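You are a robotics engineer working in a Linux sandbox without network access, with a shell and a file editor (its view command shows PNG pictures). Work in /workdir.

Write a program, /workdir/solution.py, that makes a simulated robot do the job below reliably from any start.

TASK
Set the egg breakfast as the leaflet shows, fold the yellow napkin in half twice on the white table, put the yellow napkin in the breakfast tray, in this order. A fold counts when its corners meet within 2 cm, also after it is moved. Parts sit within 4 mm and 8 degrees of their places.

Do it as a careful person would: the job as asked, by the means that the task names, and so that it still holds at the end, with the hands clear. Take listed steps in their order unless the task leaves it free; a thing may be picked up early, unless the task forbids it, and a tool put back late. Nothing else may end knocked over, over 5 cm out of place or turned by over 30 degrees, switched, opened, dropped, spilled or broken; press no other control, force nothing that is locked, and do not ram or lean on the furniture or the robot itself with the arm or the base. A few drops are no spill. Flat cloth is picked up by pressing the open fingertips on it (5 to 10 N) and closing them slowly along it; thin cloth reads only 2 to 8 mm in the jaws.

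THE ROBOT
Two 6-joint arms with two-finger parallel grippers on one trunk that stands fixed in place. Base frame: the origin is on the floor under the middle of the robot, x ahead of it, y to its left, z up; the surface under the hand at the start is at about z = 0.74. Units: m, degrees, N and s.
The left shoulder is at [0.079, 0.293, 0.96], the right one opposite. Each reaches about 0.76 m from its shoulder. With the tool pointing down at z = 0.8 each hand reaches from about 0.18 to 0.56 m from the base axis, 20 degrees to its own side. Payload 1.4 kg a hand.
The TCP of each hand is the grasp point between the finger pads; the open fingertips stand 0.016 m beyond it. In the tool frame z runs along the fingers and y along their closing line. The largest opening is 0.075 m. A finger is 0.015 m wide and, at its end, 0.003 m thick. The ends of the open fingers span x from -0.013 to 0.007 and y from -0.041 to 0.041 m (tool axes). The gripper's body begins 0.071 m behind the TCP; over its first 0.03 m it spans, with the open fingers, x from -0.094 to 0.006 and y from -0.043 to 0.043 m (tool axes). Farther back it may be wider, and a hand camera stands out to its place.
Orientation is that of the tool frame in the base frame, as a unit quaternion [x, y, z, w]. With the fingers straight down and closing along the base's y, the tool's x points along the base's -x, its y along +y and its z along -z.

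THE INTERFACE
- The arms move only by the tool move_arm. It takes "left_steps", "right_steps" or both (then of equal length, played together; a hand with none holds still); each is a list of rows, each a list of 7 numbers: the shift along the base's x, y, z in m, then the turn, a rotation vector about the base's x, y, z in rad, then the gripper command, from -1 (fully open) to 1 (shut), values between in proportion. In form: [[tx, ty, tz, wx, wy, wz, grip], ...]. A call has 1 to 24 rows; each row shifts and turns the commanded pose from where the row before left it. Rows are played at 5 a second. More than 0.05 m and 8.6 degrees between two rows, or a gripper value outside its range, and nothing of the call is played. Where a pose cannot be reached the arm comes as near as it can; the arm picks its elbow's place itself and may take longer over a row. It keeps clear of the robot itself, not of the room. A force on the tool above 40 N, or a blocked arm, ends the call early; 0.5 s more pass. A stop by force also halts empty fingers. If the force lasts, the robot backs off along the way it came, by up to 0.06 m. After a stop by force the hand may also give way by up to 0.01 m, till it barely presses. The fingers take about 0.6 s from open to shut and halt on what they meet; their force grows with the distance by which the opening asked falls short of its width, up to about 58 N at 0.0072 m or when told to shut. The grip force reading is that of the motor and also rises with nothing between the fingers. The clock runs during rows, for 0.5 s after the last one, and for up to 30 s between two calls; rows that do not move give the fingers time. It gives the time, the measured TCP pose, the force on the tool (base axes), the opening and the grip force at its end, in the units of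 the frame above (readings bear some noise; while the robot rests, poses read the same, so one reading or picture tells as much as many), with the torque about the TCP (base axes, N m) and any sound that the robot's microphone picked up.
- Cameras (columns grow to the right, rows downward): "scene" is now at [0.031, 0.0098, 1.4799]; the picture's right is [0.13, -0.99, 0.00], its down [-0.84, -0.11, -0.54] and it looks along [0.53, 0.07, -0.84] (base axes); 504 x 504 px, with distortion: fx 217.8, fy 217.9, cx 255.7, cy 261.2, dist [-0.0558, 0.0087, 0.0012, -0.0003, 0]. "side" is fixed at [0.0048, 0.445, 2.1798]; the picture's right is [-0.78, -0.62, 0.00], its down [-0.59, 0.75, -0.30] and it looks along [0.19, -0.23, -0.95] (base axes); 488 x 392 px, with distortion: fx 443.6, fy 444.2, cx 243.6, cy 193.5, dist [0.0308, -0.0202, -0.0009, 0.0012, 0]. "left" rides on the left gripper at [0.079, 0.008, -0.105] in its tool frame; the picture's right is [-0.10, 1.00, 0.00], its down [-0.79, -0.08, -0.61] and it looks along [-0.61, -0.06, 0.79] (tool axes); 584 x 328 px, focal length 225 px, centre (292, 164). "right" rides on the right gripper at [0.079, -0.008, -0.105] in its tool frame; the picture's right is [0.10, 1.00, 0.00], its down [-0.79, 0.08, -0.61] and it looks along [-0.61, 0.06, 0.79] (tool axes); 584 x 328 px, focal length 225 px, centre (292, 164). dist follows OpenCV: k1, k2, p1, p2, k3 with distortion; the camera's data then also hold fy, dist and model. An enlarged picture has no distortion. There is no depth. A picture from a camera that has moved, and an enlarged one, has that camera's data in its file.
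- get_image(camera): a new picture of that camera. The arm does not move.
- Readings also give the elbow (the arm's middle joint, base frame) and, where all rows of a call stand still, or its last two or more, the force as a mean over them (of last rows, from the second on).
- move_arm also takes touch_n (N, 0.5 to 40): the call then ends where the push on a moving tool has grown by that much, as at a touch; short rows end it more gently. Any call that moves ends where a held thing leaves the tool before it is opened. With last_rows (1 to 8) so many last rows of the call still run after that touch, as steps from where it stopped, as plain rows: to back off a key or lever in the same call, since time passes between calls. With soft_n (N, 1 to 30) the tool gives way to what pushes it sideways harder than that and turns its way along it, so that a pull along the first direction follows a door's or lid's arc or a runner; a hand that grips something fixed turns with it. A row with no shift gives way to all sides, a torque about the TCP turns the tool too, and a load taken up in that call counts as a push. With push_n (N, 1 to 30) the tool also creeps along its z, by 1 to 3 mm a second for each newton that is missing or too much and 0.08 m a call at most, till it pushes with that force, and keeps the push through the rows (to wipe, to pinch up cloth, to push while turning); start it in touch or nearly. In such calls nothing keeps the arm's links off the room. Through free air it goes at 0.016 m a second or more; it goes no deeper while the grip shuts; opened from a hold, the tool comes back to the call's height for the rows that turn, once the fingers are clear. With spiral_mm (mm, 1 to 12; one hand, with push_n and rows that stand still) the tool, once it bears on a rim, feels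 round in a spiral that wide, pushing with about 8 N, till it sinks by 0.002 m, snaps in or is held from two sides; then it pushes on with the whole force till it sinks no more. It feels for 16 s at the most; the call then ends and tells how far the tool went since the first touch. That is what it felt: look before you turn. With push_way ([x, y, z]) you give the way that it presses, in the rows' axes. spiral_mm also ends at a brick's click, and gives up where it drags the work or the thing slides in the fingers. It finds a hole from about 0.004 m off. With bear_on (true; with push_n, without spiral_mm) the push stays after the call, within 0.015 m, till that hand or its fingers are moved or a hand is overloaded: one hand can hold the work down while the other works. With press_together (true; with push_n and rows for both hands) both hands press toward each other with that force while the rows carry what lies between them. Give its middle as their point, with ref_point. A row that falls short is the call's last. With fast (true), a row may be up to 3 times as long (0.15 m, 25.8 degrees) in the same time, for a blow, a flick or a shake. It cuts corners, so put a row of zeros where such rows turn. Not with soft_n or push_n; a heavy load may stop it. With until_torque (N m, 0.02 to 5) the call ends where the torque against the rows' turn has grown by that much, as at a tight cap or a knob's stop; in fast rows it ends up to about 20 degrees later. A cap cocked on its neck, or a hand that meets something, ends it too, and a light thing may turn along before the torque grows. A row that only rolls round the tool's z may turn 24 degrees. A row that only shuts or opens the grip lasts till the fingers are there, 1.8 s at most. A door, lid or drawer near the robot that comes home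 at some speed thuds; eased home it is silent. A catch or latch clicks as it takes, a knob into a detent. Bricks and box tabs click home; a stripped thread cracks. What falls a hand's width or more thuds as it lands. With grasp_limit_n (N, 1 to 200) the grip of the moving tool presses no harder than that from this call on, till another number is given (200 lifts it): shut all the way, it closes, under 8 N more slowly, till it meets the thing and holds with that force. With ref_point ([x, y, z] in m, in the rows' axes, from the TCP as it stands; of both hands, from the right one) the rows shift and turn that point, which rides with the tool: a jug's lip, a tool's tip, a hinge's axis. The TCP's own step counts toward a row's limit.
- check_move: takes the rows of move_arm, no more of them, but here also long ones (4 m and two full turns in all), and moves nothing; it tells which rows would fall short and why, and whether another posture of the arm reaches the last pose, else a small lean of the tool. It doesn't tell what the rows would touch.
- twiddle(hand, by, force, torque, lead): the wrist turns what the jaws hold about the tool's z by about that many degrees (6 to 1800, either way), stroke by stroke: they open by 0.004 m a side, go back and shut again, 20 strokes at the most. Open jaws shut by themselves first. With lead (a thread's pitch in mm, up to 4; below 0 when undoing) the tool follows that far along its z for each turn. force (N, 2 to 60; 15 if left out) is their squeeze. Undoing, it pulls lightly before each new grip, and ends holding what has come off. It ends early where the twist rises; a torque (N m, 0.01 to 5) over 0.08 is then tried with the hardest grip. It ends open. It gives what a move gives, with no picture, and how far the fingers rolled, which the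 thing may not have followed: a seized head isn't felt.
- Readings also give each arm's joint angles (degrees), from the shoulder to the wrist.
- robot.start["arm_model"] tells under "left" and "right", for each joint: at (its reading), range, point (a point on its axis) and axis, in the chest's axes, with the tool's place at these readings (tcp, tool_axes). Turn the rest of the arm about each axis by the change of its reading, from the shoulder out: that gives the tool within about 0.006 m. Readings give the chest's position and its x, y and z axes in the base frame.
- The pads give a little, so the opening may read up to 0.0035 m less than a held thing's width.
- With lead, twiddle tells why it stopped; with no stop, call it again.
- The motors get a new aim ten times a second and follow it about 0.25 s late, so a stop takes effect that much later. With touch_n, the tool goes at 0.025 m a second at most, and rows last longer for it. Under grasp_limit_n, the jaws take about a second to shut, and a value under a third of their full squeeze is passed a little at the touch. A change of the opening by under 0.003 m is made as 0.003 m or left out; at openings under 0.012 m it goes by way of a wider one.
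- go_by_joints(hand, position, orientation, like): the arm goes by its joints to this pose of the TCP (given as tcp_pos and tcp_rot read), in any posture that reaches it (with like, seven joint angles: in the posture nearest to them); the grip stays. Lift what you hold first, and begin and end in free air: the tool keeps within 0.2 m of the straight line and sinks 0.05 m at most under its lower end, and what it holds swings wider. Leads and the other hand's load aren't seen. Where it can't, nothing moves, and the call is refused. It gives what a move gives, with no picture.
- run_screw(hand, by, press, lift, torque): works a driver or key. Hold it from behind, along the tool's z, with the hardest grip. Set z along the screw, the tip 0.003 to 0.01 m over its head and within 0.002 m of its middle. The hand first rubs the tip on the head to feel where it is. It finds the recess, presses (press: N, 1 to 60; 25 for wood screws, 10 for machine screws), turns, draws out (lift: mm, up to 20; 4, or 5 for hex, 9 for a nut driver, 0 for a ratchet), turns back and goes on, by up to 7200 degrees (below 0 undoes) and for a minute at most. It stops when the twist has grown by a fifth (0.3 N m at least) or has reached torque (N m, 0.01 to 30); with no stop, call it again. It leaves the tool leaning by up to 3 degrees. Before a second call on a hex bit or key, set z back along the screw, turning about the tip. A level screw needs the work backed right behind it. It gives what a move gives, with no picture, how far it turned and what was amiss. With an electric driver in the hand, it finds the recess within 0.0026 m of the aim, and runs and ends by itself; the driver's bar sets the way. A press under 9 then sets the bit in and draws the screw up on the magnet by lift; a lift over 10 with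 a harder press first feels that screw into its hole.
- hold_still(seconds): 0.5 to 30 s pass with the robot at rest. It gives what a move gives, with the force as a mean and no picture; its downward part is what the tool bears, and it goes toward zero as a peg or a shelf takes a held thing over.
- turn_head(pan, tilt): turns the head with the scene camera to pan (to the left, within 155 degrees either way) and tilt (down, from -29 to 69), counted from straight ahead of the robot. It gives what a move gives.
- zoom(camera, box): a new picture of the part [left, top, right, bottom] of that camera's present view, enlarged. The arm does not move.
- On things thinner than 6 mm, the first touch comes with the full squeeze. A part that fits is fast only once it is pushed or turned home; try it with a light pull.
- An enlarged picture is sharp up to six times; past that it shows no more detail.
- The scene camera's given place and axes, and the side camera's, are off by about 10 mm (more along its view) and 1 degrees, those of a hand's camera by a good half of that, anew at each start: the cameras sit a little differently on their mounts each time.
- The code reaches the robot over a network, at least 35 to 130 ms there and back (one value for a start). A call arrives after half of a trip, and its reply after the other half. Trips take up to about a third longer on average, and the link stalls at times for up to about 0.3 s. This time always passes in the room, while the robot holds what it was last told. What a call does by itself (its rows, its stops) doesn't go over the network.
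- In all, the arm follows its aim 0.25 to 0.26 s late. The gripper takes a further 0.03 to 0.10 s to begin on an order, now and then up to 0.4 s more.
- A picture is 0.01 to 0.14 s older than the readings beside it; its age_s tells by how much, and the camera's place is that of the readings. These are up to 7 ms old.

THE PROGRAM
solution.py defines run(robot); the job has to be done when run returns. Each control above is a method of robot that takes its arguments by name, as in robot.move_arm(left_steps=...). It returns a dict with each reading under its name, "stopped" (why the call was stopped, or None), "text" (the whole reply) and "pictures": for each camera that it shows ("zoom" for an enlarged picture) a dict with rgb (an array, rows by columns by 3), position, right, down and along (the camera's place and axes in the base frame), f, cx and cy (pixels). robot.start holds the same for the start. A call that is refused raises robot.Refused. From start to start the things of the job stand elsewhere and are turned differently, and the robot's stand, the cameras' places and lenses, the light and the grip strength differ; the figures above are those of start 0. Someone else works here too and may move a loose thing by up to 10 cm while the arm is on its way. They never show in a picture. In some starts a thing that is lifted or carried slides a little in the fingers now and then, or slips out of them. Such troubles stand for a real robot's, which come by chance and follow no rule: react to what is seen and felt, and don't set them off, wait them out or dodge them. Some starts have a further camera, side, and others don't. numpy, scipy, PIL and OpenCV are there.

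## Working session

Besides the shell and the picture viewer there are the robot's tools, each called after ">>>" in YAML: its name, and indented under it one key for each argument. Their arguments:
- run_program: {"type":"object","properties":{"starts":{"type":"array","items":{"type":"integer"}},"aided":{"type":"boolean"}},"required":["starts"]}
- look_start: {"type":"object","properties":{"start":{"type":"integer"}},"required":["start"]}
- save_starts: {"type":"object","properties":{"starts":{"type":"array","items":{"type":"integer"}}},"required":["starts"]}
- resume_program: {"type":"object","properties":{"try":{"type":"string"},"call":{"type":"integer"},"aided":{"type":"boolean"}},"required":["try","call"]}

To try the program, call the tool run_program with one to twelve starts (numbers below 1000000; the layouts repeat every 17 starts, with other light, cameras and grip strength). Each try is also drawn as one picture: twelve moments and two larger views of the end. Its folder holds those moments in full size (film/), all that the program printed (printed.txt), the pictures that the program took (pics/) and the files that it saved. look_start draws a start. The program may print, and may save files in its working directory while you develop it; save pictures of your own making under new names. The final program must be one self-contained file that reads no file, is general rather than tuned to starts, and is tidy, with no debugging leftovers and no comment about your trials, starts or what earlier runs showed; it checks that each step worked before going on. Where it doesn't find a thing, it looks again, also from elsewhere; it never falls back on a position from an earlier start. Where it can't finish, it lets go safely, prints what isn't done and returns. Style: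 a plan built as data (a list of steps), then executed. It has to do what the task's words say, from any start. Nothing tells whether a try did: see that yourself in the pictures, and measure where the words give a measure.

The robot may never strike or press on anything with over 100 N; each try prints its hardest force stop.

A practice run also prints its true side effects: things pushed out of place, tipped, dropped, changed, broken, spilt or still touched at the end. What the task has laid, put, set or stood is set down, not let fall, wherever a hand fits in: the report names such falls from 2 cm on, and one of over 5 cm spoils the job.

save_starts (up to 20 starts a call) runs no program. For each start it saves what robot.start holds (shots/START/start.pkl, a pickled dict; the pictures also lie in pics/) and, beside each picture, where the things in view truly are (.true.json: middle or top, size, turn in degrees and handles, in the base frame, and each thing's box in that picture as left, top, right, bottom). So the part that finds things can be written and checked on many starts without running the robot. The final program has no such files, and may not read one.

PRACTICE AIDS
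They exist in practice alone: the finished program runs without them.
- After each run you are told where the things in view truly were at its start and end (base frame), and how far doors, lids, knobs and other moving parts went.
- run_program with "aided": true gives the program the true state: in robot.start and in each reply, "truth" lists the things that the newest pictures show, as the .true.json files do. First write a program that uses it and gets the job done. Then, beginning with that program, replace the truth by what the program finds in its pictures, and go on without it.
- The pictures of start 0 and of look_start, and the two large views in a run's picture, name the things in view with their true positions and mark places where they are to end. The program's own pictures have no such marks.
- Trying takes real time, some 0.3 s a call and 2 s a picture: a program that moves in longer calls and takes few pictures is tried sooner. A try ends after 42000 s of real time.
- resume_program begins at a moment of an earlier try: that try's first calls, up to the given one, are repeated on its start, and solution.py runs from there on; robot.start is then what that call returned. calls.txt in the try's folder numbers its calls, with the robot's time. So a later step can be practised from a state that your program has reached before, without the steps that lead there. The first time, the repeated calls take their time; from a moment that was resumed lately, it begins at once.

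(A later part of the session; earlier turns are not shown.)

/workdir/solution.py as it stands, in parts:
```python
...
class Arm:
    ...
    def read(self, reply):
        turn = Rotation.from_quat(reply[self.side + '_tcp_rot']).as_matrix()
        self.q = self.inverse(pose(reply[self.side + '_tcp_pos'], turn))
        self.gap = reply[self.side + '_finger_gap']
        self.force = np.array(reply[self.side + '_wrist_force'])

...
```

```bash
cd /workdir && sed -i 's/\bframe(Q)/axes_of(Q)/g' src/x_two.py src/e17.py && cat > build.sh <<'E'
#!/bin/bash
cd /workdir
if [ -z "$1" ]; then cat src/p[0-9]*.py > solution.py; else cat src/p[0-9]*.py src/dev.py "$@" > solution.py; fi
python3 - <<'P'
import ast,collections
t=ast.parse(open('solution.py').read()); n=collections.Counter()
for s in t.body:
    if isinstance(s,(ast.FunctionDef,ast.ClassDef)): n[s.name]+=1
    elif isinstance(s,ast.Assign):
        for x in s.targets:
            for y in ast.walk(x):
                if isinstance(y,ast.Name) and isinstance(y.ctx,ast.Store): n[y.id]+=1
print('duplicates:',[k for k,v in n.items() if v>1])
P
wc -l solution.py
E
./build.sh src/x_cloth.py src/x_face.py src/x_cone.py src/x_two.py src/e17.py; cat src/x_cloth.py src/x_face.py src/dev.py
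```

```text
duplicates: []
1335 solution.py
VIEWS=[(0,10,0,.42),(35,10,-15,.38),(-30,25,10,.34)]
def setup(robot,sides):
    c=Cell(robot); body=c.body; b=c.belief
    T=true_pose(robot.truth['breakfast tray'][0]); b.put_tray(T); c.park(*body.arms)
    p=b.look(None,apply(T,box(-.145,.145,-.2,.2,0,.02)))
    b.put_tray(T,1*MM,.4*DEG)
    f=b.see_tray(None,[p],30*MM)
    for a in body.arms[::-1]:
        if a.side in sides:
            c.calibrate(a,VIEWS)
            if a.side=='right': c.park(a)
    return c
def corners(robot): return np.array(robot.truth['yellow napkin'][0]['own_corners'])
def shot(c,label='',around=None):
    robot=c.body.robot; K=corners(robot); y=c.belief.tray[1,3]
    c.belief.look(None,box(.2,.68,y+.08,y+.56) if around is None else around)
    t=robot.truth['yellow napkin'][0]
    robot.say(label,mm(corners(robot)).astype(int).tolist(),t.get('top_z'),t.get('lies_open'))
def st(arm): return f'z{mm(arm.pose[2,3]-TABLE)} F{arm.force[2]} g{mm(arm.gap)}'
def pairs(K): return 'd01 %d d23 %d d03 %d d12 %d'%tuple(1000*norm(K[i,:2]-K[j,:2]) for i,j in ((0,1),(2,3),(0,3),(1,2)))
def level(h): return np.array([np.cos(h),np.sin(h),0])
def virtual(c):
    for (x,r),sh in zip(TRAY.RINGS,(CUP,SALT,PEPPER,CUP)):
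        T=c.belief.tray@pose([x,TRAY.RING_Y,TRAY.FLOOR]); c.things.append(Thing(sh,T))
        if sh is CUP: c.things.append(Thing(BROWN_EGG,shifted(T,.019*Z)))
def hand(k):
    R=pointing(*k[3:]); return pose(k[:3]-R@np.array([np.clip(k[4]/.3,0,1)*6*MM,0,16*MM]),R)
def poses(ks): return {a:hand(k) for a,k in ks.items()}
def stance(c,wish,opening,flat=False,start=None):
    arms=list(wish)
    def make(x): return {a:np.r_[wish[a][:4],x[2*i:2*i+2]] for i,a in enumerate(arms)}
    x0=np.concatenate([wish[a][4:] for a in arms])
    def parts(x):
        Ts=poses(make(x))
        return min(a.margin(shifted(T,.02*Z*flat)) for a,T in Ts.items()),min(c.clearance(a,T,opening,touching=True) for a,T in Ts.items()),c.apart(Ts,opening)
    def cost(x):
        Ts=poses(make(x)); v=((x-x0)**2).sum()/.5**2+(max(0,50*MM-c.apart(Ts,opening))/(10*MM))**2
        for a,T in Ts.items(): v+=(max(0,8*DEG-a.margin(shifted(T,.02*Z*flat)))/(2.5*DEG))**2+(max(0,12*MM-min(a.guard(T),c.clearance(a,T,opening,touching=True)))/(4*MM))**2
        return v
    x=x0.copy() if start is None else np.concatenate([start[a][4:] for a in arms]); best=cost(x); step=12*DEG
    ways=np.eye(len(x))[::2 if flat else 1]
    while step>1*DEG:
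        for d in np.vstack([ways,-ways]):
            v=cost(x+step*d)
            if v<best-1e-4: x,best=x+step*d,v; break
        else: step/=2
    c.why=parts(x),best
    return make(x)
def route(c,first,wishes,opening=4*MM):
    ks=[first]; worst=np.ones(3)
    for w in wishes: ks.append(stance(c,w,opening,start=ks[-1])); worst=np.minimum(worst,c.why[0])
    c.worst=f'margin {worst[0]/DEG:.0f} clear {worst[1]*1000:.0f} apart {worst[2]*1000:.0f}'
    return ks
def through(ks,speed):
    keys={a:np.array([k[a] for k in ks]) for a in ks[0]}
    d=np.max([np.maximum(np.linalg.norm(np.diff(k[:,:3],axis=0),axis=1),.14*np.linalg.norm(np.diff(k[:,3:],axis=0),axis=1)) for k in keys.values()],axis=0)
    s=np.r_[0,np.cumsum(d+1e-6)]; e=eased(s[-1],speed)*s[-1]
    return {a:[hand(r) for r in np.array([np.interp(e,s,c) for c in k.T]).T] for a,k in keys.items()}
def go(c,first,wishes,speed=.08,label='go',rest=0,opening=4*MM):
    ks=route(c,first,wishes,opening); paths=through(ks,speed)
    m=min(a.margin(T) for a,P in paths.items() for T in P)
    r=c.body.move(paths,free=False,rest=rest)
    c.body.robot.say(label,c.worst,f'{m/DEG:.0f}',[(st(a),mm(a.pose[:3,3]-paths[a][-1][:3,3]).round().astype(int).tolist(),(ks[-1][a][4:]/DEG).round().astype(int).tolist()) for a in paths])
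    if r['stopped']: raise Trouble('stopped')
    return ks[-1]
def pair(c,M,z,h,half,tilts=(0,0),leans=(0,0)):
    return {a:np.r_[M[:2]+s*half*level(h)[:2],TABLE+z,h-np.pi*f,t,l*(1-2*f)] for a,s,t,l,f in zip(c.body.arms,(1,-1),tilts,leans,(half<.11,0))}
def moved(ks,by): return {a:k+np.r_[by,0,0,0] for a,k in ks.items()}
def press(body,Ts,force):
    aims={}
    for a,T in Ts.items():
        a.push=np.zeros(3); aims[a]=[a.aim_at(P) for P in a.line(T,.035)]
        for k in (.33,.66,1,1,1): a.push=-k*force*Z; aims[a].append(a.aim_at(T))
    return body.play(aims)
def unload(body,Ts,by):
    for a in Ts: a.push=np.zeros(3)
    body.move({a:[shifted(T,by*Z)]*2 for a,T in Ts.items()},free=False)
def close(body,arms,to,step=7*MM):
    o=min(a.opening for a in arms); n=max(1,int(round(abs(o-to)/step)))+2*(to==0)
    body.play({a:[shifted(a.aim,(-1)**k*.0002*Y*(k<n-1)) for k in range(n)] for a in arms},{a:np.linspace(o,to,n+1-2*(to==0))[1:] for a in arms})
def pinch(c,ks,force=8,stages=(.055,),opening=OPEN,look=False):
    body=c.body; robot=body.robot; ks=stance(c,ks,opening,True); Ts=poses(ks); why=c.why
    above=stance(c,moved(ks,.06*Z),opening)
    c.travel(poses(above),{a:opening for a in ks})
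    low=moved(ks,.016*Z); body.move(through([above,low],.07),rest=1); body.settle(poses(low),1.5*MM,2)
    rep=lambda n:robot.say(n,[(st(a),mm(a.pose[:2,3]-T[:2,3]).round().astype(int).tolist()) for a,T in Ts.items()])
    robot.say('stance',[round(k[4]/DEG) for k in ks.values()],mm(why[0][1:]),round(why[0][0]/DEG))
    press(body,Ts,4); rep('touched')
    Ts={a:shifted(T,(a.pose[2,3]-T[2,3])*Z) for a,T in Ts.items()}
    for to in (*stages,0):
        unload(body,Ts,4*MM); press(body,Ts,force); close(body,ks,to); rep(f'closed {to}')
        if look:
            for a in Ts: c.belief.look(a,apply(a.pose,box(-.03,.03,-.05,.05,-.01,.016)))
    for a in Ts: a.push=np.zeros(3); a.touch=Ts[a][2,3]-hand(ks[a])[2,3]
    return {a:k+np.r_[0,0,a.touch,0,0,0] for a,k in ks.items()}
def let_go(c,k,way,by=.05):
    c.body.play({a:[a.aim]*2 for a in k},{a:[14*MM] for a in k})
    return go(c,k,[moved(k,by*way),moved(k,by*way+.04*Z),moved(k,by*way+.09*Z)],.06,'let go',opening=14*MM)
def lift_and_lay(c,k,end,h2,way,leans,shots,hang=.14,widen=0,drag=.03,floor=0.):
    L,R=c.body.arms; M=(k[L][:3]+k[R][:3])/2; e=k[L][:3]-k[R][:3]; h=heading(e); half=norm(e[:2])/2+widen
    dz=lambda w:{a:v+np.r_[0,0,a.touch,0,0,0] for a,v in w.items()}
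    tilts=[k[a][4] for a in (L,R)]; s=-np.sign(way@level(h2+np.pi/2)); leans=s*np.array(leans)*DEG; top=hang+.015+floor
    S=end-(hang+drag)*way
    W=[pair(c,M,z,h,half,tilts) for z in (.04,.1,top)]+[pair(c,M+(S-M)*f,top,h+(h2-h)*f,half,tilts,leans*f) for f in np.linspace(0,1,7)[1:]]
    k=go(c,k,map(dz,W),label='lifted',rest=2); shots('lifted')
    W=[pair(c,S+(hang+.005)*f*way,top+(floor+.012-top)*f,h2,half,tilts,leans) for f in (.25,.5,.75,1)]+[pair(c,end,floor+.009,h2,half,tilts,leans)]
    k=go(c,k,map(dz,W),label='laid'); shots('laid')
    return k
def tips(c,a,r=.05): return apply(a.pose,box(-.03,.03,-r,r,-.02,.016))
def eyes(c,arms,r=.05):
    for a in arms: c.belief.look(a,tips(c,a,r) if r else None)
def k3(robot): return mm(corners(robot)-[0,0,TABLE]).round().astype(int).tolist()
def offs(K): return ' '.join(f'{i}{j}:{mm(K[i]-K[j]).round().astype(int).tolist()}' for i,j in ((0,3),(1,2),(0,1),(3,2)) if norm(K[i]-K[j])<.12)
def slide(c,a,p,q,yaw,force=4):
    body=c.body; k={a:np.r_[p[:2],TABLE,yaw,0,0]}; k=stance(c,k,4*MM); above=stance(c,moved(k,.05*Z),4*MM,start=k)
    c.travel(poses(above),{a:0.}); low=moved(k,.014*Z); body.move(through([above,low],.07),rest=1); body.settle(poses(low),1.*MM,2)
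    T=hand(k[a]); T=shifted(T,getattr(a,'touch',0)*Z); press(body,{a:T},force); s0=st(a); p0=a.pose[:3,3]
    U=shifted(T,np.r_[(q-p)[:2],0]); body.play({a:[a.aim_at(P) for P in a.line(U,.03,start=T)+[U,U]]})
    body.robot.say('slid',s0,st(a),'wanted',mm((q-p)[:2]),'got',mm((a.pose[:3,3]-p0)[:2]))
    a.push=np.zeros(3); U=shifted(T,np.r_[(a.pose[:3,3]-T[:3,3])[:2],0]); body.move({a:[shifted(U,z*Z) for z in (.003,.008,.02,.04,.06)]},free=False)
def flat(h,p,cam=-1,roll=0): return pointing(h*DEG,(90-p)*DEG)@rot((cam*90+roll)*DEG*Z)
def put(P,R,spot): return pose(np.asarray(P,float)-R@spot,R)
END=np.array([1,0,16])*MM
def solve(c,a,P,R,give,opening=4*MM,spot=END,start=None,other=None,also=(),room=8*MM):
    """give: sd (deg) of turns about the wished tool axes"""
    give=np.array(give)*DEG; P=np.asarray(P,float)
    def parts(T,o=opening): return a.margin(T),a.guard(T),c.clearance(a,T,o,touching=True),c.apart({a:T,**(other or {})},o)
    def cost(x):
        T=put(P,R@rot(x),spot); v=((x/give)**2).sum()
        for U,o in [(T,opening)]+[f(T) for f in also]:
            m,g,k,p=parts(U,o)
            v+=(max(0,7*DEG-m)/(1.5*DEG))**2+(max(0,12*MM-g)/(3*MM))**2+(max(0,room-k)/(2*MM))**2+(max(0,35*MM-p)/(8*MM))**2
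        return v
    x=min([np.zeros(3)]+([] if start is None else [rotvec(R.T@start[:3,:3])]),key=cost); best=cost(x); step=12*DEG
    ways=np.vstack([np.eye(3),-np.eye(3)]+[[[s,t,0],[s,0,t],[0,s,t]] for s in(.7,-.7) for t in(.7,-.7)])
    while step>1*DEG:
        for k,d in enumerate(ways):
            v=cost(x+step*d)
            if v<best-1e-3: x,best=x+step*d,v; ways=np.roll(ways,-k,0); break
        else: step/=2
    T=put(P,R@rot(x),spot); m,g,k,p=parts(T); z=T[:3,2]
    a.why=f'[{a.side[0]} h{heading(z)/DEG:.0f} p{-np.arcsin(z[2])/DEG:.0f} x{(x/DEG).round().astype(int).tolist()} m{m/DEG:.0f} g{g*1e3:.0f} c{k*1e3:.0f} a{p*1e3:.0f} J{best:.0f}]'
    return T
def along(keys,speed,spot=END):
    """keys: {arm:[T...]} starting at the present pose"""
    P={a:np.array([apply(T,spot) for T in k]) for a,k in keys.items()}
    d=np.max([[max(norm(P[a][i+1]-P[a][i]),.14*norm(rotvec(k[i+1]@inv(k[i])))) for i in range(len(k)-1)] for a,k in keys.items()],axis=0)
    s=np.r_[0,np.cumsum(d+1e-6)]; e=np.interp(eased(s[-1],speed)*s[-1],s,np.arange(len(s))); out={}
    for a,k in keys.items():
        out[a]=[]
        for u in e:
            i=min(int(u),len(k)-2); f=u-i; out[a].append(put(P[a][i]+f*(P[a][i+1]-P[a][i]),blend(k[i],k[i+1],f)[:3,:3],spot))
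    return out
def follow(c,keys,speed=.08,label=None,rest=0,openings=None):
    paths=along({a:[a.target]+k for a,k in keys.items()},speed)
    m=min(a.margin(T) for a,P in paths.items() for T in P); g=min(a.guard(T) for a,P in paths.items() for T in P)
    r=c.body.move(paths,openings,free=False,rest=rest)
    if label: c.body.robot.say(label,f'm{m/DEG:.0f} g{g*1e3:.0f}',[(st(a),mm(a.pose[:3,3]-paths[a][-1][:3,3]).round().astype(int).tolist(),getattr(a,'why','')) for a in paths])
    if r['stopped']: raise Trouble('stopped')
def down(T): return -np.sign(T[2,1])*T[:3,1]      # towards the lower finger
def jaw(T,opening): return shifted(T,-down(T)*opening/2)   # same lower finger, opened
def shut_on(c,a,T,rows=7):
    os_=np.linspace(a.opening,0,rows+1)[1:]
    c.body.move({a:[jaw(T,o) for o in os_]},{a:np.r_[a.opening,os_]},rest=3,free=False)
def rub(c,a,p,q,yaw,force=4):
    body=c.body; R=pointing(yaw); by=np.r_[(q-p)[:2],0]
    T=solve(c,a,np.r_[p[:2],TABLE],R,(15,15,60),also=[lambda T:(shifted(T,by),4*MM),lambda T:(shifted(T,by+.06*Z),4*MM),lambda T:(shifted(T,.05*Z),4*MM)],room=12*MM); why=a.why
    c.travel({a:shifted(T,.05*Z)},{a:0.}); low=shifted(T,.016*Z); body.move({a:a.line(low,.07)},rest=1); body.settle({a:low},1.*MM,2)
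    T=shifted(T,getattr(a,'touch',0)*Z); press(body,{a:T},force); s0=st(a); p0=a.pose[:3,3]
    a.touch=apply(a.pose,END)[2]-TABLE; T=shifted(T,(a.pose[2,3]-T[2,3])*Z)
    U=shifted(T,by); a.push=-force*Z+.5*force*unit(by); body.play({a:[a.aim_at(P) for P in a.line(U,.045,start=T)+[U,U]]})
    body.robot.say('slid',why,s0,st(a),'touch',mm(a.touch),'wanted',mm(by[:2]),'got',mm((a.pose[:3,3]-p0)[:2]))
    a.push=np.zeros(3); U=shifted(T,np.r_[(a.pose[:3,3]-T[:3,3])[:2],0]); body.move({a:[shifted(U,z*Z) for z in (.001,.004,.01,.025,.045,.06)]},free=False)
def edge_grip(c,a,x,h=-60,look=True):
    t=getattr(a,'touch',0); at=lambda out,z:np.array([x,c.left+out*MM,TABLE+t+z*MM])
    T=solve(c,a,at(5,4),flat(h,25),(15,25,10),also=[lambda T:(jaw(shifted(T,[0,.045,-.042]),OPEN),OPEN),lambda T:(jaw(shifted(T,[0,.045,.026]),OPEN),OPEN)]); why=a.why
    K=lambda out,z:jaw(put(at(out,z),T[:3,:3],END),OPEN)
    c.travel({a:K(50,30)},{a:OPEN}); c.body.move(along({a:[a.target,K(50,-38)]},.08),rest=1); c.body.settle({a:K(50,-38)},1.5*MM,2)
    if look: eyes(c,[a],0)
    follow(c,{a:[K(14,-38),K(8,-18),K(5,4)]},.05,'scooped')
    if look: eyes(c,[a],0)
    shut_on(c,a,T); c.body.robot.say('edge grip',why,st(a))
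    if look: eyes(c,[a],0)
    return T
def gather(c,a,M,h,to,force=7,lift=0):
    body=c.body; k=stance(c,{a:np.r_[M[:2],TABLE,h,0,0]},OPEN,True); T=hand(k[a]); above=stance(c,moved(k,.06*Z),OPEN)
    c.travel(poses(above),{a:OPEN}); low=moved(k,.016*Z); body.move(through([above,low],.07),rest=1); body.settle(poses(low),1.5*MM,2)
    press(body,{a:T},4); a.touch=a.pose[2,3]-T[2,3]; T=shifted(T,a.touch*Z); s0=st(a)
    unload(body,{a:T},3*MM); press(body,{a:T},force); close(body,[a],to); body.robot.say('gathered',s0,st(a),'tilt',round(k[a][4]/DEG),'guard',mm(a.guard(T)))
    c.belief.look(a,tips(c,a)); a.push=np.zeros(3)
    body.move({a:[shifted(T,z*Z) for z in (.002,.005,.008)]},free=False); body.grip(a,max(to+.015,.045))
    follow(c,{a:[shifted(T,.05*Z),shifted(hand(above[a]),.02*Z)]},.08)
def enter(c,a,P,h,depth=.025,opening=.06,back=.045):
    P=np.r_[P[:2],TABLE+a.touch+.003]; way=level(h*DEG)
    T=solve(c,a,P+depth*way,flat(h,25,1),(10,20,10),also=[lambda T:(jaw(shifted(T,-back*way),opening),opening),lambda T:(jaw(shifted(T,.05*Z-back*way),opening),opening)],room=6*MM); why=a.why
    S=jaw(shifted(T,-back*way),opening); c.travel({a:shifted(S,.05*Z)},{a:opening}); c.body.move({a:a.line(shifted(S,.003*Z),.06)},rest=1); c.body.settle({a:shifted(S,.002*Z)},1.2*MM,2)
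    eyes(c,[a],0); c.shots('before entry')
    follow(c,{a:[jaw(T,opening)]},.035,'entered'); eyes(c,[a],0)
    shut_on(c,a,shifted(T,.006*Z),6); c.body.robot.say('tunnel grip',why,st(a)); eyes(c,[a],0)
def hfold(c,heads,width,tails,x0,y0):
    L,R=c.body.arms; robot=c.body.robot; last={a:a.target for a in (L,R)}; tail=np.mean(list(tails.values()))
    def keys(W,by={}):
        out={L:[],R:[]}
        for x,z,flip,*mix in W:
            for a in (L,R):
                P=np.array([x,y0+a.sign*width/2,TABLE+a.touch+z])+(tails[a]-tail)*(rot(flip*DEG*Y)@X)*(1 if flip>60 else [1,1,flip/60])+by.get(a,0)
                if mix: P[:2]=P[:2]*mix[0]+(1-mix[0])*P0[a][:2]
                last[a]=solve(c,a,P,flat(heads[a],30-flip/9,-a.sign,-a.sign*flip*.7),(15,20,35),start=last[a],other={b:last[b] for b in last if b is not a}); out[a].append(last[a])
        return out
    P0={a:apply(a.target,END) for a in (L,R)}; hang=.36-tail
    follow(c,keys([(x0+.03,.05,15,.15),(x0+.05,.12,50,.6),(x0+.05,.2,70,1),(x0+.02,hang+.02,80)]),.09,'hung',rest=3); c.shots('hung')
    follow(c,keys([(x0+.02,hang+.003,80),(x0+.075,hang-.035,90),(x0+.14,hang-.1,90),(x0+.21,hang-.175,90)]),.07,'laid half'); c.shots('laid half')
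    K=corners(robot); xe=(K[0,0]+K[1,0])/2+tail if not FAKE else x0+tail
    follow(c,keys([(xe+.1,.115,55),(xe+.04,.06,25),(xe+.005,.028,5)]),.07,'came back'); c.shots('came back')
    K=corners(robot); by={a:np.clip(np.r_[(K[i]-K[j])[:2],0],-.03,.03) for a,i,j in ((L,1,2),(R,0,3))}
    follow(c,keys([(xe+.005,.012,0)],by),.04,'placed',rest=1); c.shots('placed'); eyes(c,[L,R],0)
    T={a:a.target for a in (L,R)}; c.body.move({a:[jaw(T[a],o) for o in (.008,.016,.016)] for a in T},{a:[.016] for a in T},free=False)
    out={a:-unit(T[a][:3,2]*[1,1,0]) for a in T}
    follow(c,{a:[solve(c,a,apply(jaw(T[a],.016),END)+by,T[a][:3,:3],(15,15,15),.016) for by in (.035*out[a]+.012*Z,.05*out[a]+.06*Z)] for a in T},.05,'let go'); c.park(L,R); c.shots('fold 1')
def prepare(robot,sides=('left','right')):
    c=setup(robot,sides); virtual(c); top=robot.truth['white table'][0]['top']; c.near,c.left=top[0]-.34,top[1]+.7
    view=box(c.near-.02,c.near+.44,c.left-.44,c.left+.06,TABLE,TABLE+.05)
    def shots(label): c.belief.look(None,view); robot.say('   ',label,k3(robot),offs(corners(robot)),robot.truth['yellow napkin'][0].get('top_z'))
    c.shots=shots; return c
FAKE=False

# ---- development only
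import pickle, time, traceback, base64, zlib
np.set_printoptions(precision=2,suppress=True,linewidth=220,legacy='1.25')
def strip(r):
    return {a:(b if a!='pictures' else {c:{x:y for x,y in d.items() if x!='rgb'} for c,d in b.items()}) for a,b in r.items() if a!='text'}
class Recorder:
    def __init__(s,robot):
        s.robot=robot; s.start=robot.start; s.Refused=robot.Refused; s.log=[('start',{},strip(robot.start))]; s.truth={}; s.lines=[]; s.t=0; s.t0=time.time(); s.note(robot.start)
    def note(s,r):
        s.t=r.get('t',s.t)
        if 'truth' in r:
            s.seen=r['truth']
            for n in {t['name'] for t in r['truth']}: s.truth[n]=[t for t in r['truth'] if t['name']==n]
    def __getattr__(s,name):
        def call(**k):
            r=getattr(s.robot,name)(**k); s.log.append((name,k,dict(strip(r),text=r.get('text','')[:3000]))); s.note(r)
            odd=[l for l in r.get('text','').split('\n') if l.strip() and not l.startswith(('t:','left_','right_','chest','head','truth','picture','zoom','scene')) and 'joints allow' not in l]
            if odd and name not in ('zoom','get_image'): s.say('!!',name,' | '.join(odd)[:300])
            return r
        return call
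    def say(s,*a): s.lines.append(f'[{len(s.log)-1} t={s.t:.0f} r={time.time()-s.t0:.0f}] '+' '.join(map(str,a)))
def recorded(fn):
    def run(robot):
        rec=Recorder(robot)
        try: fn(rec)
        except Exception: print(traceback.format_exc()[-1500:])
        finally: pickle.dump(rec.log,open('log.pkl','wb')); open('log.txt','w').write('\n'.join(rec.lines)+'\n')
    return run
def mm(v): return np.round(np.asarray(v)*1000,1)
def true_pose(t): return pose([t['centre'][0],t['centre'][1],TABLE],rot(t['yaw']*DEG*Z))
SIG={0: [0.46, -0.02], 1: [0.444, -0.028], 2: [0.522, -0.155], 3: [0.502, -0.083], 4: [0.393, -0.063], 5: [0.479, -0.115], 6: [0.467, -0.162], 7: [0.455, -0.119], 8: [0.491, -0.028], 9: [0.526, -0.123], 10: [0.525, -0.217], 11: [0.406, -0.057], 12: [0.461, -0.113], 13: [0.41, -0.108], 14: [0.477, -0.071], 15: [0.404, -0.137], 16: [0.495, -0.242]}
def layout(robot):
    c=np.array(robot.truth['breakfast tray'][0]['centre'][:2]); return min(SIG,key=lambda i:norm(c-SIG[i]))
```

```bash
cd /workdir && cat src/p1_math.py src/p4_robot.py src/p7_cell.py
```

```text
"""Sets the egg breakfast, folds the napkin twice and lays it in the tray.

Everything is found by fitting the outlines of known shapes to camera pictures.  Poses are 4 x 4
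matrices in the base frame; lengths are metres and angles radians, unless a name says degrees.
"""
import cv2
import numpy as np
from scipy.ndimage import maximum_filter, uniform_filter1d
from scipy.spatial.transform import Rotation

MM = 1e-3
DEG = np.pi / 180
TABLE = 0.74
X, Y, Z = np.eye(3)


class Trouble(Exception):
    """A step didn't go as planned."""


# ---------------------------------------------------------------- geometry

def unit(v):
    v = np.asarray(v, float)
    return v / (np.linalg.norm(v, axis=-1, keepdims=True) + 1e-12)


def norm(v):
    return float(np.linalg.norm(v))


def wrap(angle):
    return (angle + np.pi) % (2 * np.pi) - np.pi


def heading(v):
    return float(np.arctan2(v[1], v[0]))


def rot(vector):
    return cv2.Rodrigues(np.asarray(vector, float))[0]


def rotvec(matrix):
    return Rotation.from_matrix(matrix[:3, :3]).as_rotvec()


def pose(position=(0, 0, 0), rotation=None):
    T = np.eye(4)
    T[:3, 3] = position
    if rotation is not None:
        T[:3, :3] = rotation
    return T


def inv(T):
    return pose(-T[:3, :3].T @ T[:3, 3], T[:3, :3].T)


def apply(T, points):
    return np.asarray(points) @ T[:3, :3].T + T[:3, 3]


def shifted(T, by):
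    return pose(T[:3, 3] + by, T[:3, :3])


def nudge(x, pivot):
    """The motion that turns by x[3:] about the pivot and then shifts by x[:3]."""
    R = rot(x[3:])
    return pose(pivot + x[:3] - R @ pivot, R)


def motion(T, pivot):
    """The inverse of nudge."""
    return np.r_[apply(T, pivot) - pivot, rotvec(T)]


def blend(A, B, share):
    return nudge(share * motion(B @ inv(A), A[:3, 3]), A[:3, 3]) @ A


def spread(shift, turn):
    """The covariance of a pose from its standard deviations."""
    return np.diag(np.r_[np.ones(3) * shift, np.ones(3) * turn] ** 2)


def pointing(yaw, tilt=0.0, lean=0.0):
    """A tool rotation: fingers down, tipped towards the heading yaw by tilt and to its left by lean."""
    return rot(yaw * Z) @ rot(lean * X) @ rot(-tilt * Y) @ np.diag([-1.0, 1.0, -1.0])


def segment(a, b, n):
    """Points along a straight edge, each with the step to the next."""
    a, b = np.asarray(a, float), np.asarray(b, float)
    return np.c_[a + (np.arange(n)[:, None] + 0.5) / n * (b - a), np.tile((b - a) / n, (n, 1))]


def circle(centre, radius, n):
    """Points and steps round a level circle, anticlockwise."""
    a = np.arange(n) * 2 * np.pi / n
    c, s = np.cos(a), np.sin(a)
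    return np.c_[centre + radius * np.c_[c, s, 0 * a], a[1] * radius * np.c_[-s, c, 0 * a]]


def backwards(edges):
    return edges * [1, 1, 1, -1, -1, -1]



def box(x0, x1, y0, y1, z0=TABLE, z1=TABLE):
    return np.array([[x, y, z] for x in (x0, x1) for y in (y0, y1) for z in (z0, z1)])


def outside(points, low, high):
    """The signed distances of points from a box."""
    d = np.maximum(low - points, points - high)
    return np.linalg.norm(np.maximum(d, 0), axis=-1) + np.minimum(d.max(-1), 0)

# ---------------------------------------------------------------- the robot

OPEN = 75 * MM
TIP = 16 * MM * Z


class Arm:
    """One arm's kinematics and readings, and the aim that its soft joints need to reach a pose."""
    UPPER, FORE, WRIST, HAND = 0.264, np.array([0.245, 0, 0.06]), 0.074, np.array([0.044, 0, 0.1664])
    FLANGE = np.array([[0, 0, 1.0], [0, 1, 0], [-1, 0, 0]])
    LOW, HIGH = np.radians([[-140, -85, 24, -86, -86, -115], [140, 114, 165, 86, 86, 115]])
    FRICTION = np.radians([0.3, 0.85, 0.6, 0.5, 0.35, 0.4])
    STIFFNESS = np.array([80, 80, 80, 10, 10, 10])
    SHELL = MM * np.array([[-44, 0, -125, 38], [86, -8, -114, 17], [60, -8, -110, 8], [35, -8, -105, 8]] +
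                          [[x, y, -91, 20] for x in (-12, -44, -76) for y in (-36, 0, 36)])
    FINGER = MM * np.array([[5, 1.5, 14, 2], [-3, 1.5, 14, 2], [4, 3, 3, 3.5], [-12, 3, 4, 3.5], [2, 4, -10, 5],
                            [-12, 4, -10, 5], [-26, 4, -10, 5], [-1, 8, -26, 8], [-22, 8, -26, 8], [-42, 7, -27, 7],
                            [-5, 12, -48, 12], [-32, 12, -48, 12], [-62, 11, -49, 11], [-80, 11, -62, 11]])
    BACKLASH = np.radians([0.18, 0, 0, 0.05, 0.07, 0.1])

    def __init__(self, side, start):
        self.side, self.sign = side, 1 if side == 'left' else -1
        self.base = np.array(start['chest position']) + [0.06, 0.3 * self.sign, 0]
        self.errors = np.zeros(15)
        self.read(start)
        self.aim, self.goal, self.way, self.opening = self.forward(self.q), self.q, np.zeros(6), OPEN
        self.push = np.zeros(3)
        self.lag = np.c_[np.zeros(6), self.FRICTION]
        self.doubt = np.array([np.diag([f, f / 4]) ** 2 for f in self.FRICTION])
        self.mount = inv(self.aim) @ Picture.placed(start['pictures'][side])

    def read(self, reply):
        turn = Rotation.from_quat(reply[self.side + '_tcp_rot']).as_matrix()
        self.q = self.inverse(pose(reply[self.side + '_tcp_pos'], turn))
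        self.gap = reply[self.side + '_finger_gap']
        self.force = np.array(reply[self.side + '_wrist_force'])

    def links(self, q):
        """The places of the elbow, of the wrist's two joints and of its motor, and the tool's pose."""
        plane = rot(q[0] * Z)
        elbow = self.base + plane @ (0.02 * X + self.UPPER * rot(q[1] * Y) @ Z)
        knuckle = elbow + plane @ rot((q[1] + q[2] - np.pi / 2) * Y) @ self.FORE
        hand = plane @ rot((q[1] + q[2] + q[3] - np.pi / 2) * Y)
        wrist = knuckle + self.WRIST * hand[:, 0]
        R = hand @ rot(q[4] * Z) @ rot(q[5] * X) @ self.FLANGE
        return elbow, knuckle, wrist, wrist + 0.065 * hand[:, 2], pose(wrist + R @ self.HAND, R)

    def forward(self, q):
        return self.links(q)[-1]

    def spheres(self, T, opening):
        """Centres and radii of spheres that make up the arm with its tool at T, the fingers last."""
        elbow, knuckle, wrist, motor, _ = self.links(self.inverse(T))
        shares = np.linspace(0, 1, 7)[:, None]
        crook = elbow + 0.3 * rot(0.5 * unit(np.cross(knuckle - elbow, elbow - self.base))) @ (knuckle - elbow)
        links = np.vstack([self.base + shares * (elbow - self.base), crook + shares * (knuckle - crook), wrist, motor])
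        radii = np.array([60, 45, 40, 40, 40, 48, 55, 52, 46, 40, 40, 40, 42, 44, 42, 44]) * MM
        hand = np.vstack([self.SHELL * [1, -self.sign, 1, 1]] +
                         [(self.FINGER + [0, opening / 2, 0, 0]) * [1, side, 1, 1] for side in (-1, 1)])
        return np.vstack([links, apply(T, hand[:, :3])]), np.r_[radii, hand[:, 3]]

    def guard(self, T):
        """How far the arm stays from the room that the robot keeps free round its deck, mast and shoulder."""
        centres, radii = self.spheres(T, OPEN)
        radii[[13, 17]] += 10 * MM
        radii[-2 * len(self.FINGER):] += 12 * MM
        centres, radii = centres[9:], radii[9:]
        deck = outside(centres, [-1, -0.427, 0.788], [0.16, 0.427, 0.848])
        mast = np.hypot(centres[:, 0] + 0.038, centres[:, 1]) - 0.02
        shoulder = np.linalg.norm(np.maximum(centres - self.base, [-1, -1, 0]), axis=1) - 0.056
        return float((np.min([deck, mast, shoulder], axis=0) - radii).min())

    def inverse(self, T):
        """The joint angles for a pose; beyond the arm's reach the elbow is under its limit."""
        wrist = apply(T, -self.HAND) - self.base
        swing = heading(wrist)
        M = rot(-swing * Z) @ T[:3, :3] @ self.FLANGE.T
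        pitch = np.arctan2(-M[2, 0], M[0, 0])
        out = np.hypot(wrist[0], wrist[1]) - 0.02 - self.WRIST * np.cos(pitch)
        up = wrist[2] + self.WRIST * np.sin(pitch)
        fore = norm(self.FORE)
        cosine = (out ** 2 + up ** 2 - self.UPPER ** 2 - fore ** 2) / (2 * self.UPPER * fore)
        bend = np.arccos(max(cosine, -1)) if cosine < 1 else -np.sqrt(2 * cosine - 2)
        shoulder = np.arctan2(out, up) - np.arctan2(fore * np.sin(bend), self.UPPER + fore * np.cos(bend))
        elbow = bend + np.arctan2(self.FORE[2], self.FORE[0])
        return np.array([swing, shoulder, elbow, wrap(pitch + np.pi / 2 - shoulder - elbow),
                         np.arcsin(np.clip(M[1, 0], -1, 1)), np.arctan2(-M[1, 2], M[1, 1])])

    def slip(self, q, errors):
        """How far the links stand from the motors' angles: by a fixed offset and by their weight."""
        upper, fore, hand = np.sin(q[1]), np.sin(q[1] + q[2] - 0.24), np.sin(q[1] + q[2] + q[3])
        return errors[:6] + np.r_[0, errors[6:9] * [upper + 0.6 * fore, fore + 0.4 * hand, hand], 0, 0]

    def true(self, q, errors):
        """Where the tool truly is at these motor angles, given the errors of the joints and the base."""
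        return nudge(errors[9:], self.base) @ self.forward(q + self.slip(q, errors) - self.way * self.BACKLASH)

    @property
    def pose(self):
        return self.true(self.q, self.errors)

    @property
    def target(self):
        """The true pose that the tool was last sent to."""
        return self.true(self.goal, self.errors)

    def joints(self, T):
        """The motor angles that bring the tool truly to a pose."""
        q = self.inverse(inv(nudge(self.errors[9:], self.base)) @ T)
        return q - self.slip(q - self.errors[:6], self.errors) + self.way * self.BACKLASH

    def margin(self, T):
        """How far the joints stay from their limits at a pose; below zero it is out of reach."""
        q = self.joints(T)
        return float(np.minimum(q - self.LOW, self.HIGH - q).min())

    def line(self, T, speed=0.12, start=None):
        """Poses, one for each row, that ease along the straight line to T."""
        start = self.target if start is None else start
        step = motion(T @ inv(start), start[:3, 3])
        return [blend(start, T, s) for s in eased(max(norm(step[:3]), 0.25 * norm(step[3:])), speed)]

    def sweep(self, T, speed=0.18, rise=0.0):
        """Poses that ease to T by an even turn of all joints, with the shoulder raised on the way."""
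        a, b = self.inverse(self.target), self.inverse(T)
        length = max(norm(T[:3, 3] - self.target[:3, 3]), np.abs((b - a) * [0.45, 0.4, 0.35, 0.25, 0.25, 0.25]).max())
        return [self.forward(a + s * (b - a) - rise * (1 - (2 * s - 1) ** 4) * np.eye(6)[1])
                for s in eased(length + 0.6 * rise, speed)]

    def aim_at(self, T):
        """The pose to command: each joint is aimed past its goal by as much as it trails."""
        step = self.joints(T) - self.goal
        self.way = np.where(np.abs(step) > 0.04 * DEG, np.sign(step), self.way)
        self.goal = np.where(np.abs(step) > 0.04 * DEG, self.joints(T), self.goal)
        return self.forward(self.goal + self.lag[:, 0] + self.way * self.lag[:, 1] + self.give(self.goal))

    def give(self, q):
        """How far the joints give way when the fingertips exert the push."""
        if not self.push.any():
            return np.zeros(6)
        tips = np.array([apply(self.forward(q + step), TIP) for step in 1e-5 * np.eye(7, 6)])
        return (tips[:6] - tips[6]) / 1e-5 @ self.push / self.STIFFNESS

    def learn(self, before):
        """Updates the joints' lags after a free move from the angles `before`."""
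        trailing = self.inverse(self.aim) - self.q
        travel = norm(self.q - before)
        for j, way in enumerate(self.way):
            self.doubt[j] += np.diag([0.3, 0.15]) ** 2 * self.FRICTION[j] ** 2 * (0.05 + min(travel, 1))
            h = np.array([1, way])
            noise = 0.06 * DEG if way else self.FRICTION[j]
            gain = self.doubt[j] @ h / (h @ self.doubt[j] @ h + noise ** 2)
            self.lag[j] += gain * (trailing[j] - h @ self.lag[j])
            self.doubt[j] -= np.outer(gain, h @ self.doubt[j])
        self.lag[:, 1] = np.clip(self.lag[:, 1], 0.3 * self.FRICTION, 2.5 * self.FRICTION)

    def lose_track(self):
        """Guesses the command after the robot has changed it by itself."""
        self.goal = self.q
        self.aim = self.forward(self.q + self.way * self.lag[:, 1])
        self.lag[:, 0] = 0
        self.doubt[:, 0, 0] += (2 * self.FRICTION) ** 2


def eased(length, speed):
    """The shares of a way that are done after each row, with a soft start and end."""
    n = max(1, int(np.ceil(5 * length / speed + min(2.0, length / (3 * MM)) - 1)))
    rates = np.minimum(np.minimum(np.arange(n) + 1, n - np.arange(n)), 2.5)
    return np.cumsum(rates) / rates.sum()


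def grip_command(opening):
    return float(np.clip(1 - 2 * opening / OPEN, -1, 1))


class Body:
    """Both arms and the cameras."""

    def __init__(self, robot):
        self.robot = robot
        self.left, self.right = self.arms = [Arm(side, robot.start) for side in ('left', 'right')]
        self.lenses = dict(robot.start['pictures'])

    def call(self, control, **arguments):
        reply = getattr(self.robot, control)(**arguments)
        for arm in self.arms:
            arm.read(reply)
        return reply

    def play(self, aims, openings=None, **options):
        """Commands the aims, a list of poses for each arm, row by row.  Returns the last reply."""
        rows = {arm: [] for arm in aims}
        for k in range(max(map(len, aims.values()))):
            steps = {}
            for arm, path in aims.items():
                aim = path[min(k, len(path) - 1)]
                steps[arm], arm.aim = motion(aim @ inv(arm.aim), arm.aim[:3, 3]), aim
                if openings and arm in openings:
                    arm.opening = openings[arm][min(k, len(openings[arm]) - 1)]
            parts = 1 + int(max(max(norm(s[:3]) / 0.049, norm(s[3:]) / (8.4 * DEG)) for s in steps.values()))
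            for arm, step in steps.items():
                rows[arm] += [[*(step / parts).tolist(), grip_command(arm.opening)]] * parts
        count = len(next(iter(rows.values())))
        size = int(np.ceil(count / np.ceil(count / 24)))
        for k in range(0, count, size):
            reply = self.call('move_arm', **{arm.side + '_steps': r[k:k + size] for arm, r in rows.items()}, **options)
            short = "robot's body" in reply['text']
            if reply['stopped'] or short:
                break
        if reply['stopped'] or short:
            for arm in aims:
                arm.lose_track()
        if short:
            raise Trouble('an arm came too near the robot itself')
        return reply

    def move(self, paths, openings=None, rest=0, free=True, **options):
        """Takes the tools along true poses.  Only a move through free air teaches the joints' lags."""
        before = {arm: arm.q for arm in paths}
        for arm, path in paths.items():
            if arm.margin(path[-1]) < -1.5 * DEG:
                raise Trouble(f'the {arm.side} arm cannot reach there')
        aims = {arm: [arm.aim_at(T) for T in path + path[-1:] * rest] for arm, path in paths.items()}
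        reply = self.play(aims, openings, **options)
        if reply['stopped'] and free:
            raise Trouble('a move was stopped: ' + str(reply['stopped']))
        for arm in paths:
            if free:
                arm.learn(before[arm])
        return reply

    def settle(self, targets, within=0.6 * MM, tries=4):
        """Corrects the tools until they rest at their targets."""
        for _ in range(tries):
            off = {arm: T for arm, T in targets.items() if norm(arm.pose[:3, 3] - T[:3, 3]) > within}
            if not off:
                break
            for arm in off:
                arm.goal = arm.q
            self.move({arm: [T] for arm, T in off.items()}, rest=1)

    def grip(self, arm, opening, rows=1, **options):
        """Changes the opening evenly over so many rows."""
        openings = np.linspace(min(arm.opening, OPEN), opening, rows + 1)[1:]
        return self.play({arm: [arm.aim] * rows}, {arm: openings}, **options)

    def picture(self, camera, box=None):
        """The camera's whole picture, or an enlarged part of it."""
        if box is None:
            return Picture(self.robot.get_image(camera=camera)['pictures'][camera])
        return Picture(self.robot.zoom(camera=camera, box=[int(round(v)) for v in box])['pictures']['zoom'])

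# ---------------------------------------------------------------- the work cell

SAFE = TABLE + 0.14


class Thing:
    """A shape at a pose."""

    def __init__(self, shape, T):
        self.shape, self.pose = shape, T

    def distance(self, points):
        return self.shape.distance(apply(inv(self.pose), points))


class Cell:
    """The robot together with what it knows of itself and of the tray."""

    def __init__(self, robot):
        self.body = Body(robot)
        self.belief = Belief(self.body)
        self.things = []
        self.near, self.left = 0.0, 1.0

    def clearance(self, arm, T, opening, without=(), touching=False):
        """How far an arm with its tool at T stays from the table, the tray and the things.

        With `touching`, the fingers may touch the table and the tray's floor.
        """
        centres, radii = arm.spheres(T, opening)
        wall, floor = TRAY.distances(apply(inv(self.belief.tray), centres))
        floor = np.minimum(floor, outside(centres, [self.near, -2, 0], [2, self.left, TABLE]))
        if touching:
            floor[-2 * len(arm.FINGER):] = 1
        gaps = [wall, floor] + [thing.distance(centres) for thing in self.things if thing not in without]
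        return float((np.min(gaps, axis=0) - radii).min())

    def apart(self, poses, opening=OPEN):
        """How far the arms stay from each other; one with no pose given stays where it is."""
        (a, ra), (b, rb) = (arm.spheres(poses[arm] if arm in poses else arm.target, opening) for arm in self.body.arms)
        return float((np.linalg.norm(a[:, None] - b, axis=2) - ra[:, None] - rb).min())

    def travel(self, targets, openings=None, load=0.0, speed=0.18):
        """Swings tools to their targets, as high as it takes to pass all else with a load that long."""
        paths = {}
        for arm, T in targets.items():
            if arm.margin(T) < 0:
                raise Trouble(f'the {arm.side} arm cannot reach there')

            def room(P):
                return min(self.clearance(arm, shifted(P, -load * Z), OPEN), arm.guard(P), self.apart({arm: P}))

            wanted = min(30 * MM, room(arm.target) - MM, room(T) - MM)
            options = [arm.sweep(T, speed, rise * DEG) for rise in (0, 6, 13, 22, 35)]
            paths[arm] = max(options, key=lambda path: min(wanted, *map(room, path)))
        return self.body.move(paths, openings and {arm: [opening] for arm, opening in openings.items()}, rest=1)

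    def park(self, *arms):
        """Swings arms to the sides, out of the scene camera's view of the table."""
        self.travel({arm: arm.forward(np.radians([72 * arm.sign, 14, 82, 80, 0, 0])) for arm in arms}, speed=0.22)

    def tray_view(self, arm, turn, tilt, lean, distance):
        """A reachable pose, clear of the table, from which the hand's camera has the tray in view."""
        centre = self.belief.tray[:3, 3]
        outward = unit((centre - arm.base) * [1, 1, 0])
        R = pointing(heading(outward) + turn * DEG, tilt * DEG, lean * DEG)
        position = centre - R @ (arm.mount[:3, 3] + distance * unit([-0.35, 0, 1]))
        position[2] = max(position[2], SAFE)
        for back in np.arange(0, 0.4, 0.02):
            T = pose(position - back * outward, R)
            if arm.margin(T) > 4 * DEG:
                return T
        return None

    def calibrate(self, arm, views):
        body, belief, good = self.body, self.belief, 0
        for view in views:
            T = self.tray_view(arm, *view)
            if T is None:
                continue
            self.travel({arm: T})
            picture = belief.look(arm)
            belief.see_fingers(arm, picture)
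            fit = belief.see_tray(arm, [picture], 40 * MM if good == 0 else 15 * MM)
            good += fit is not None
        return good
```

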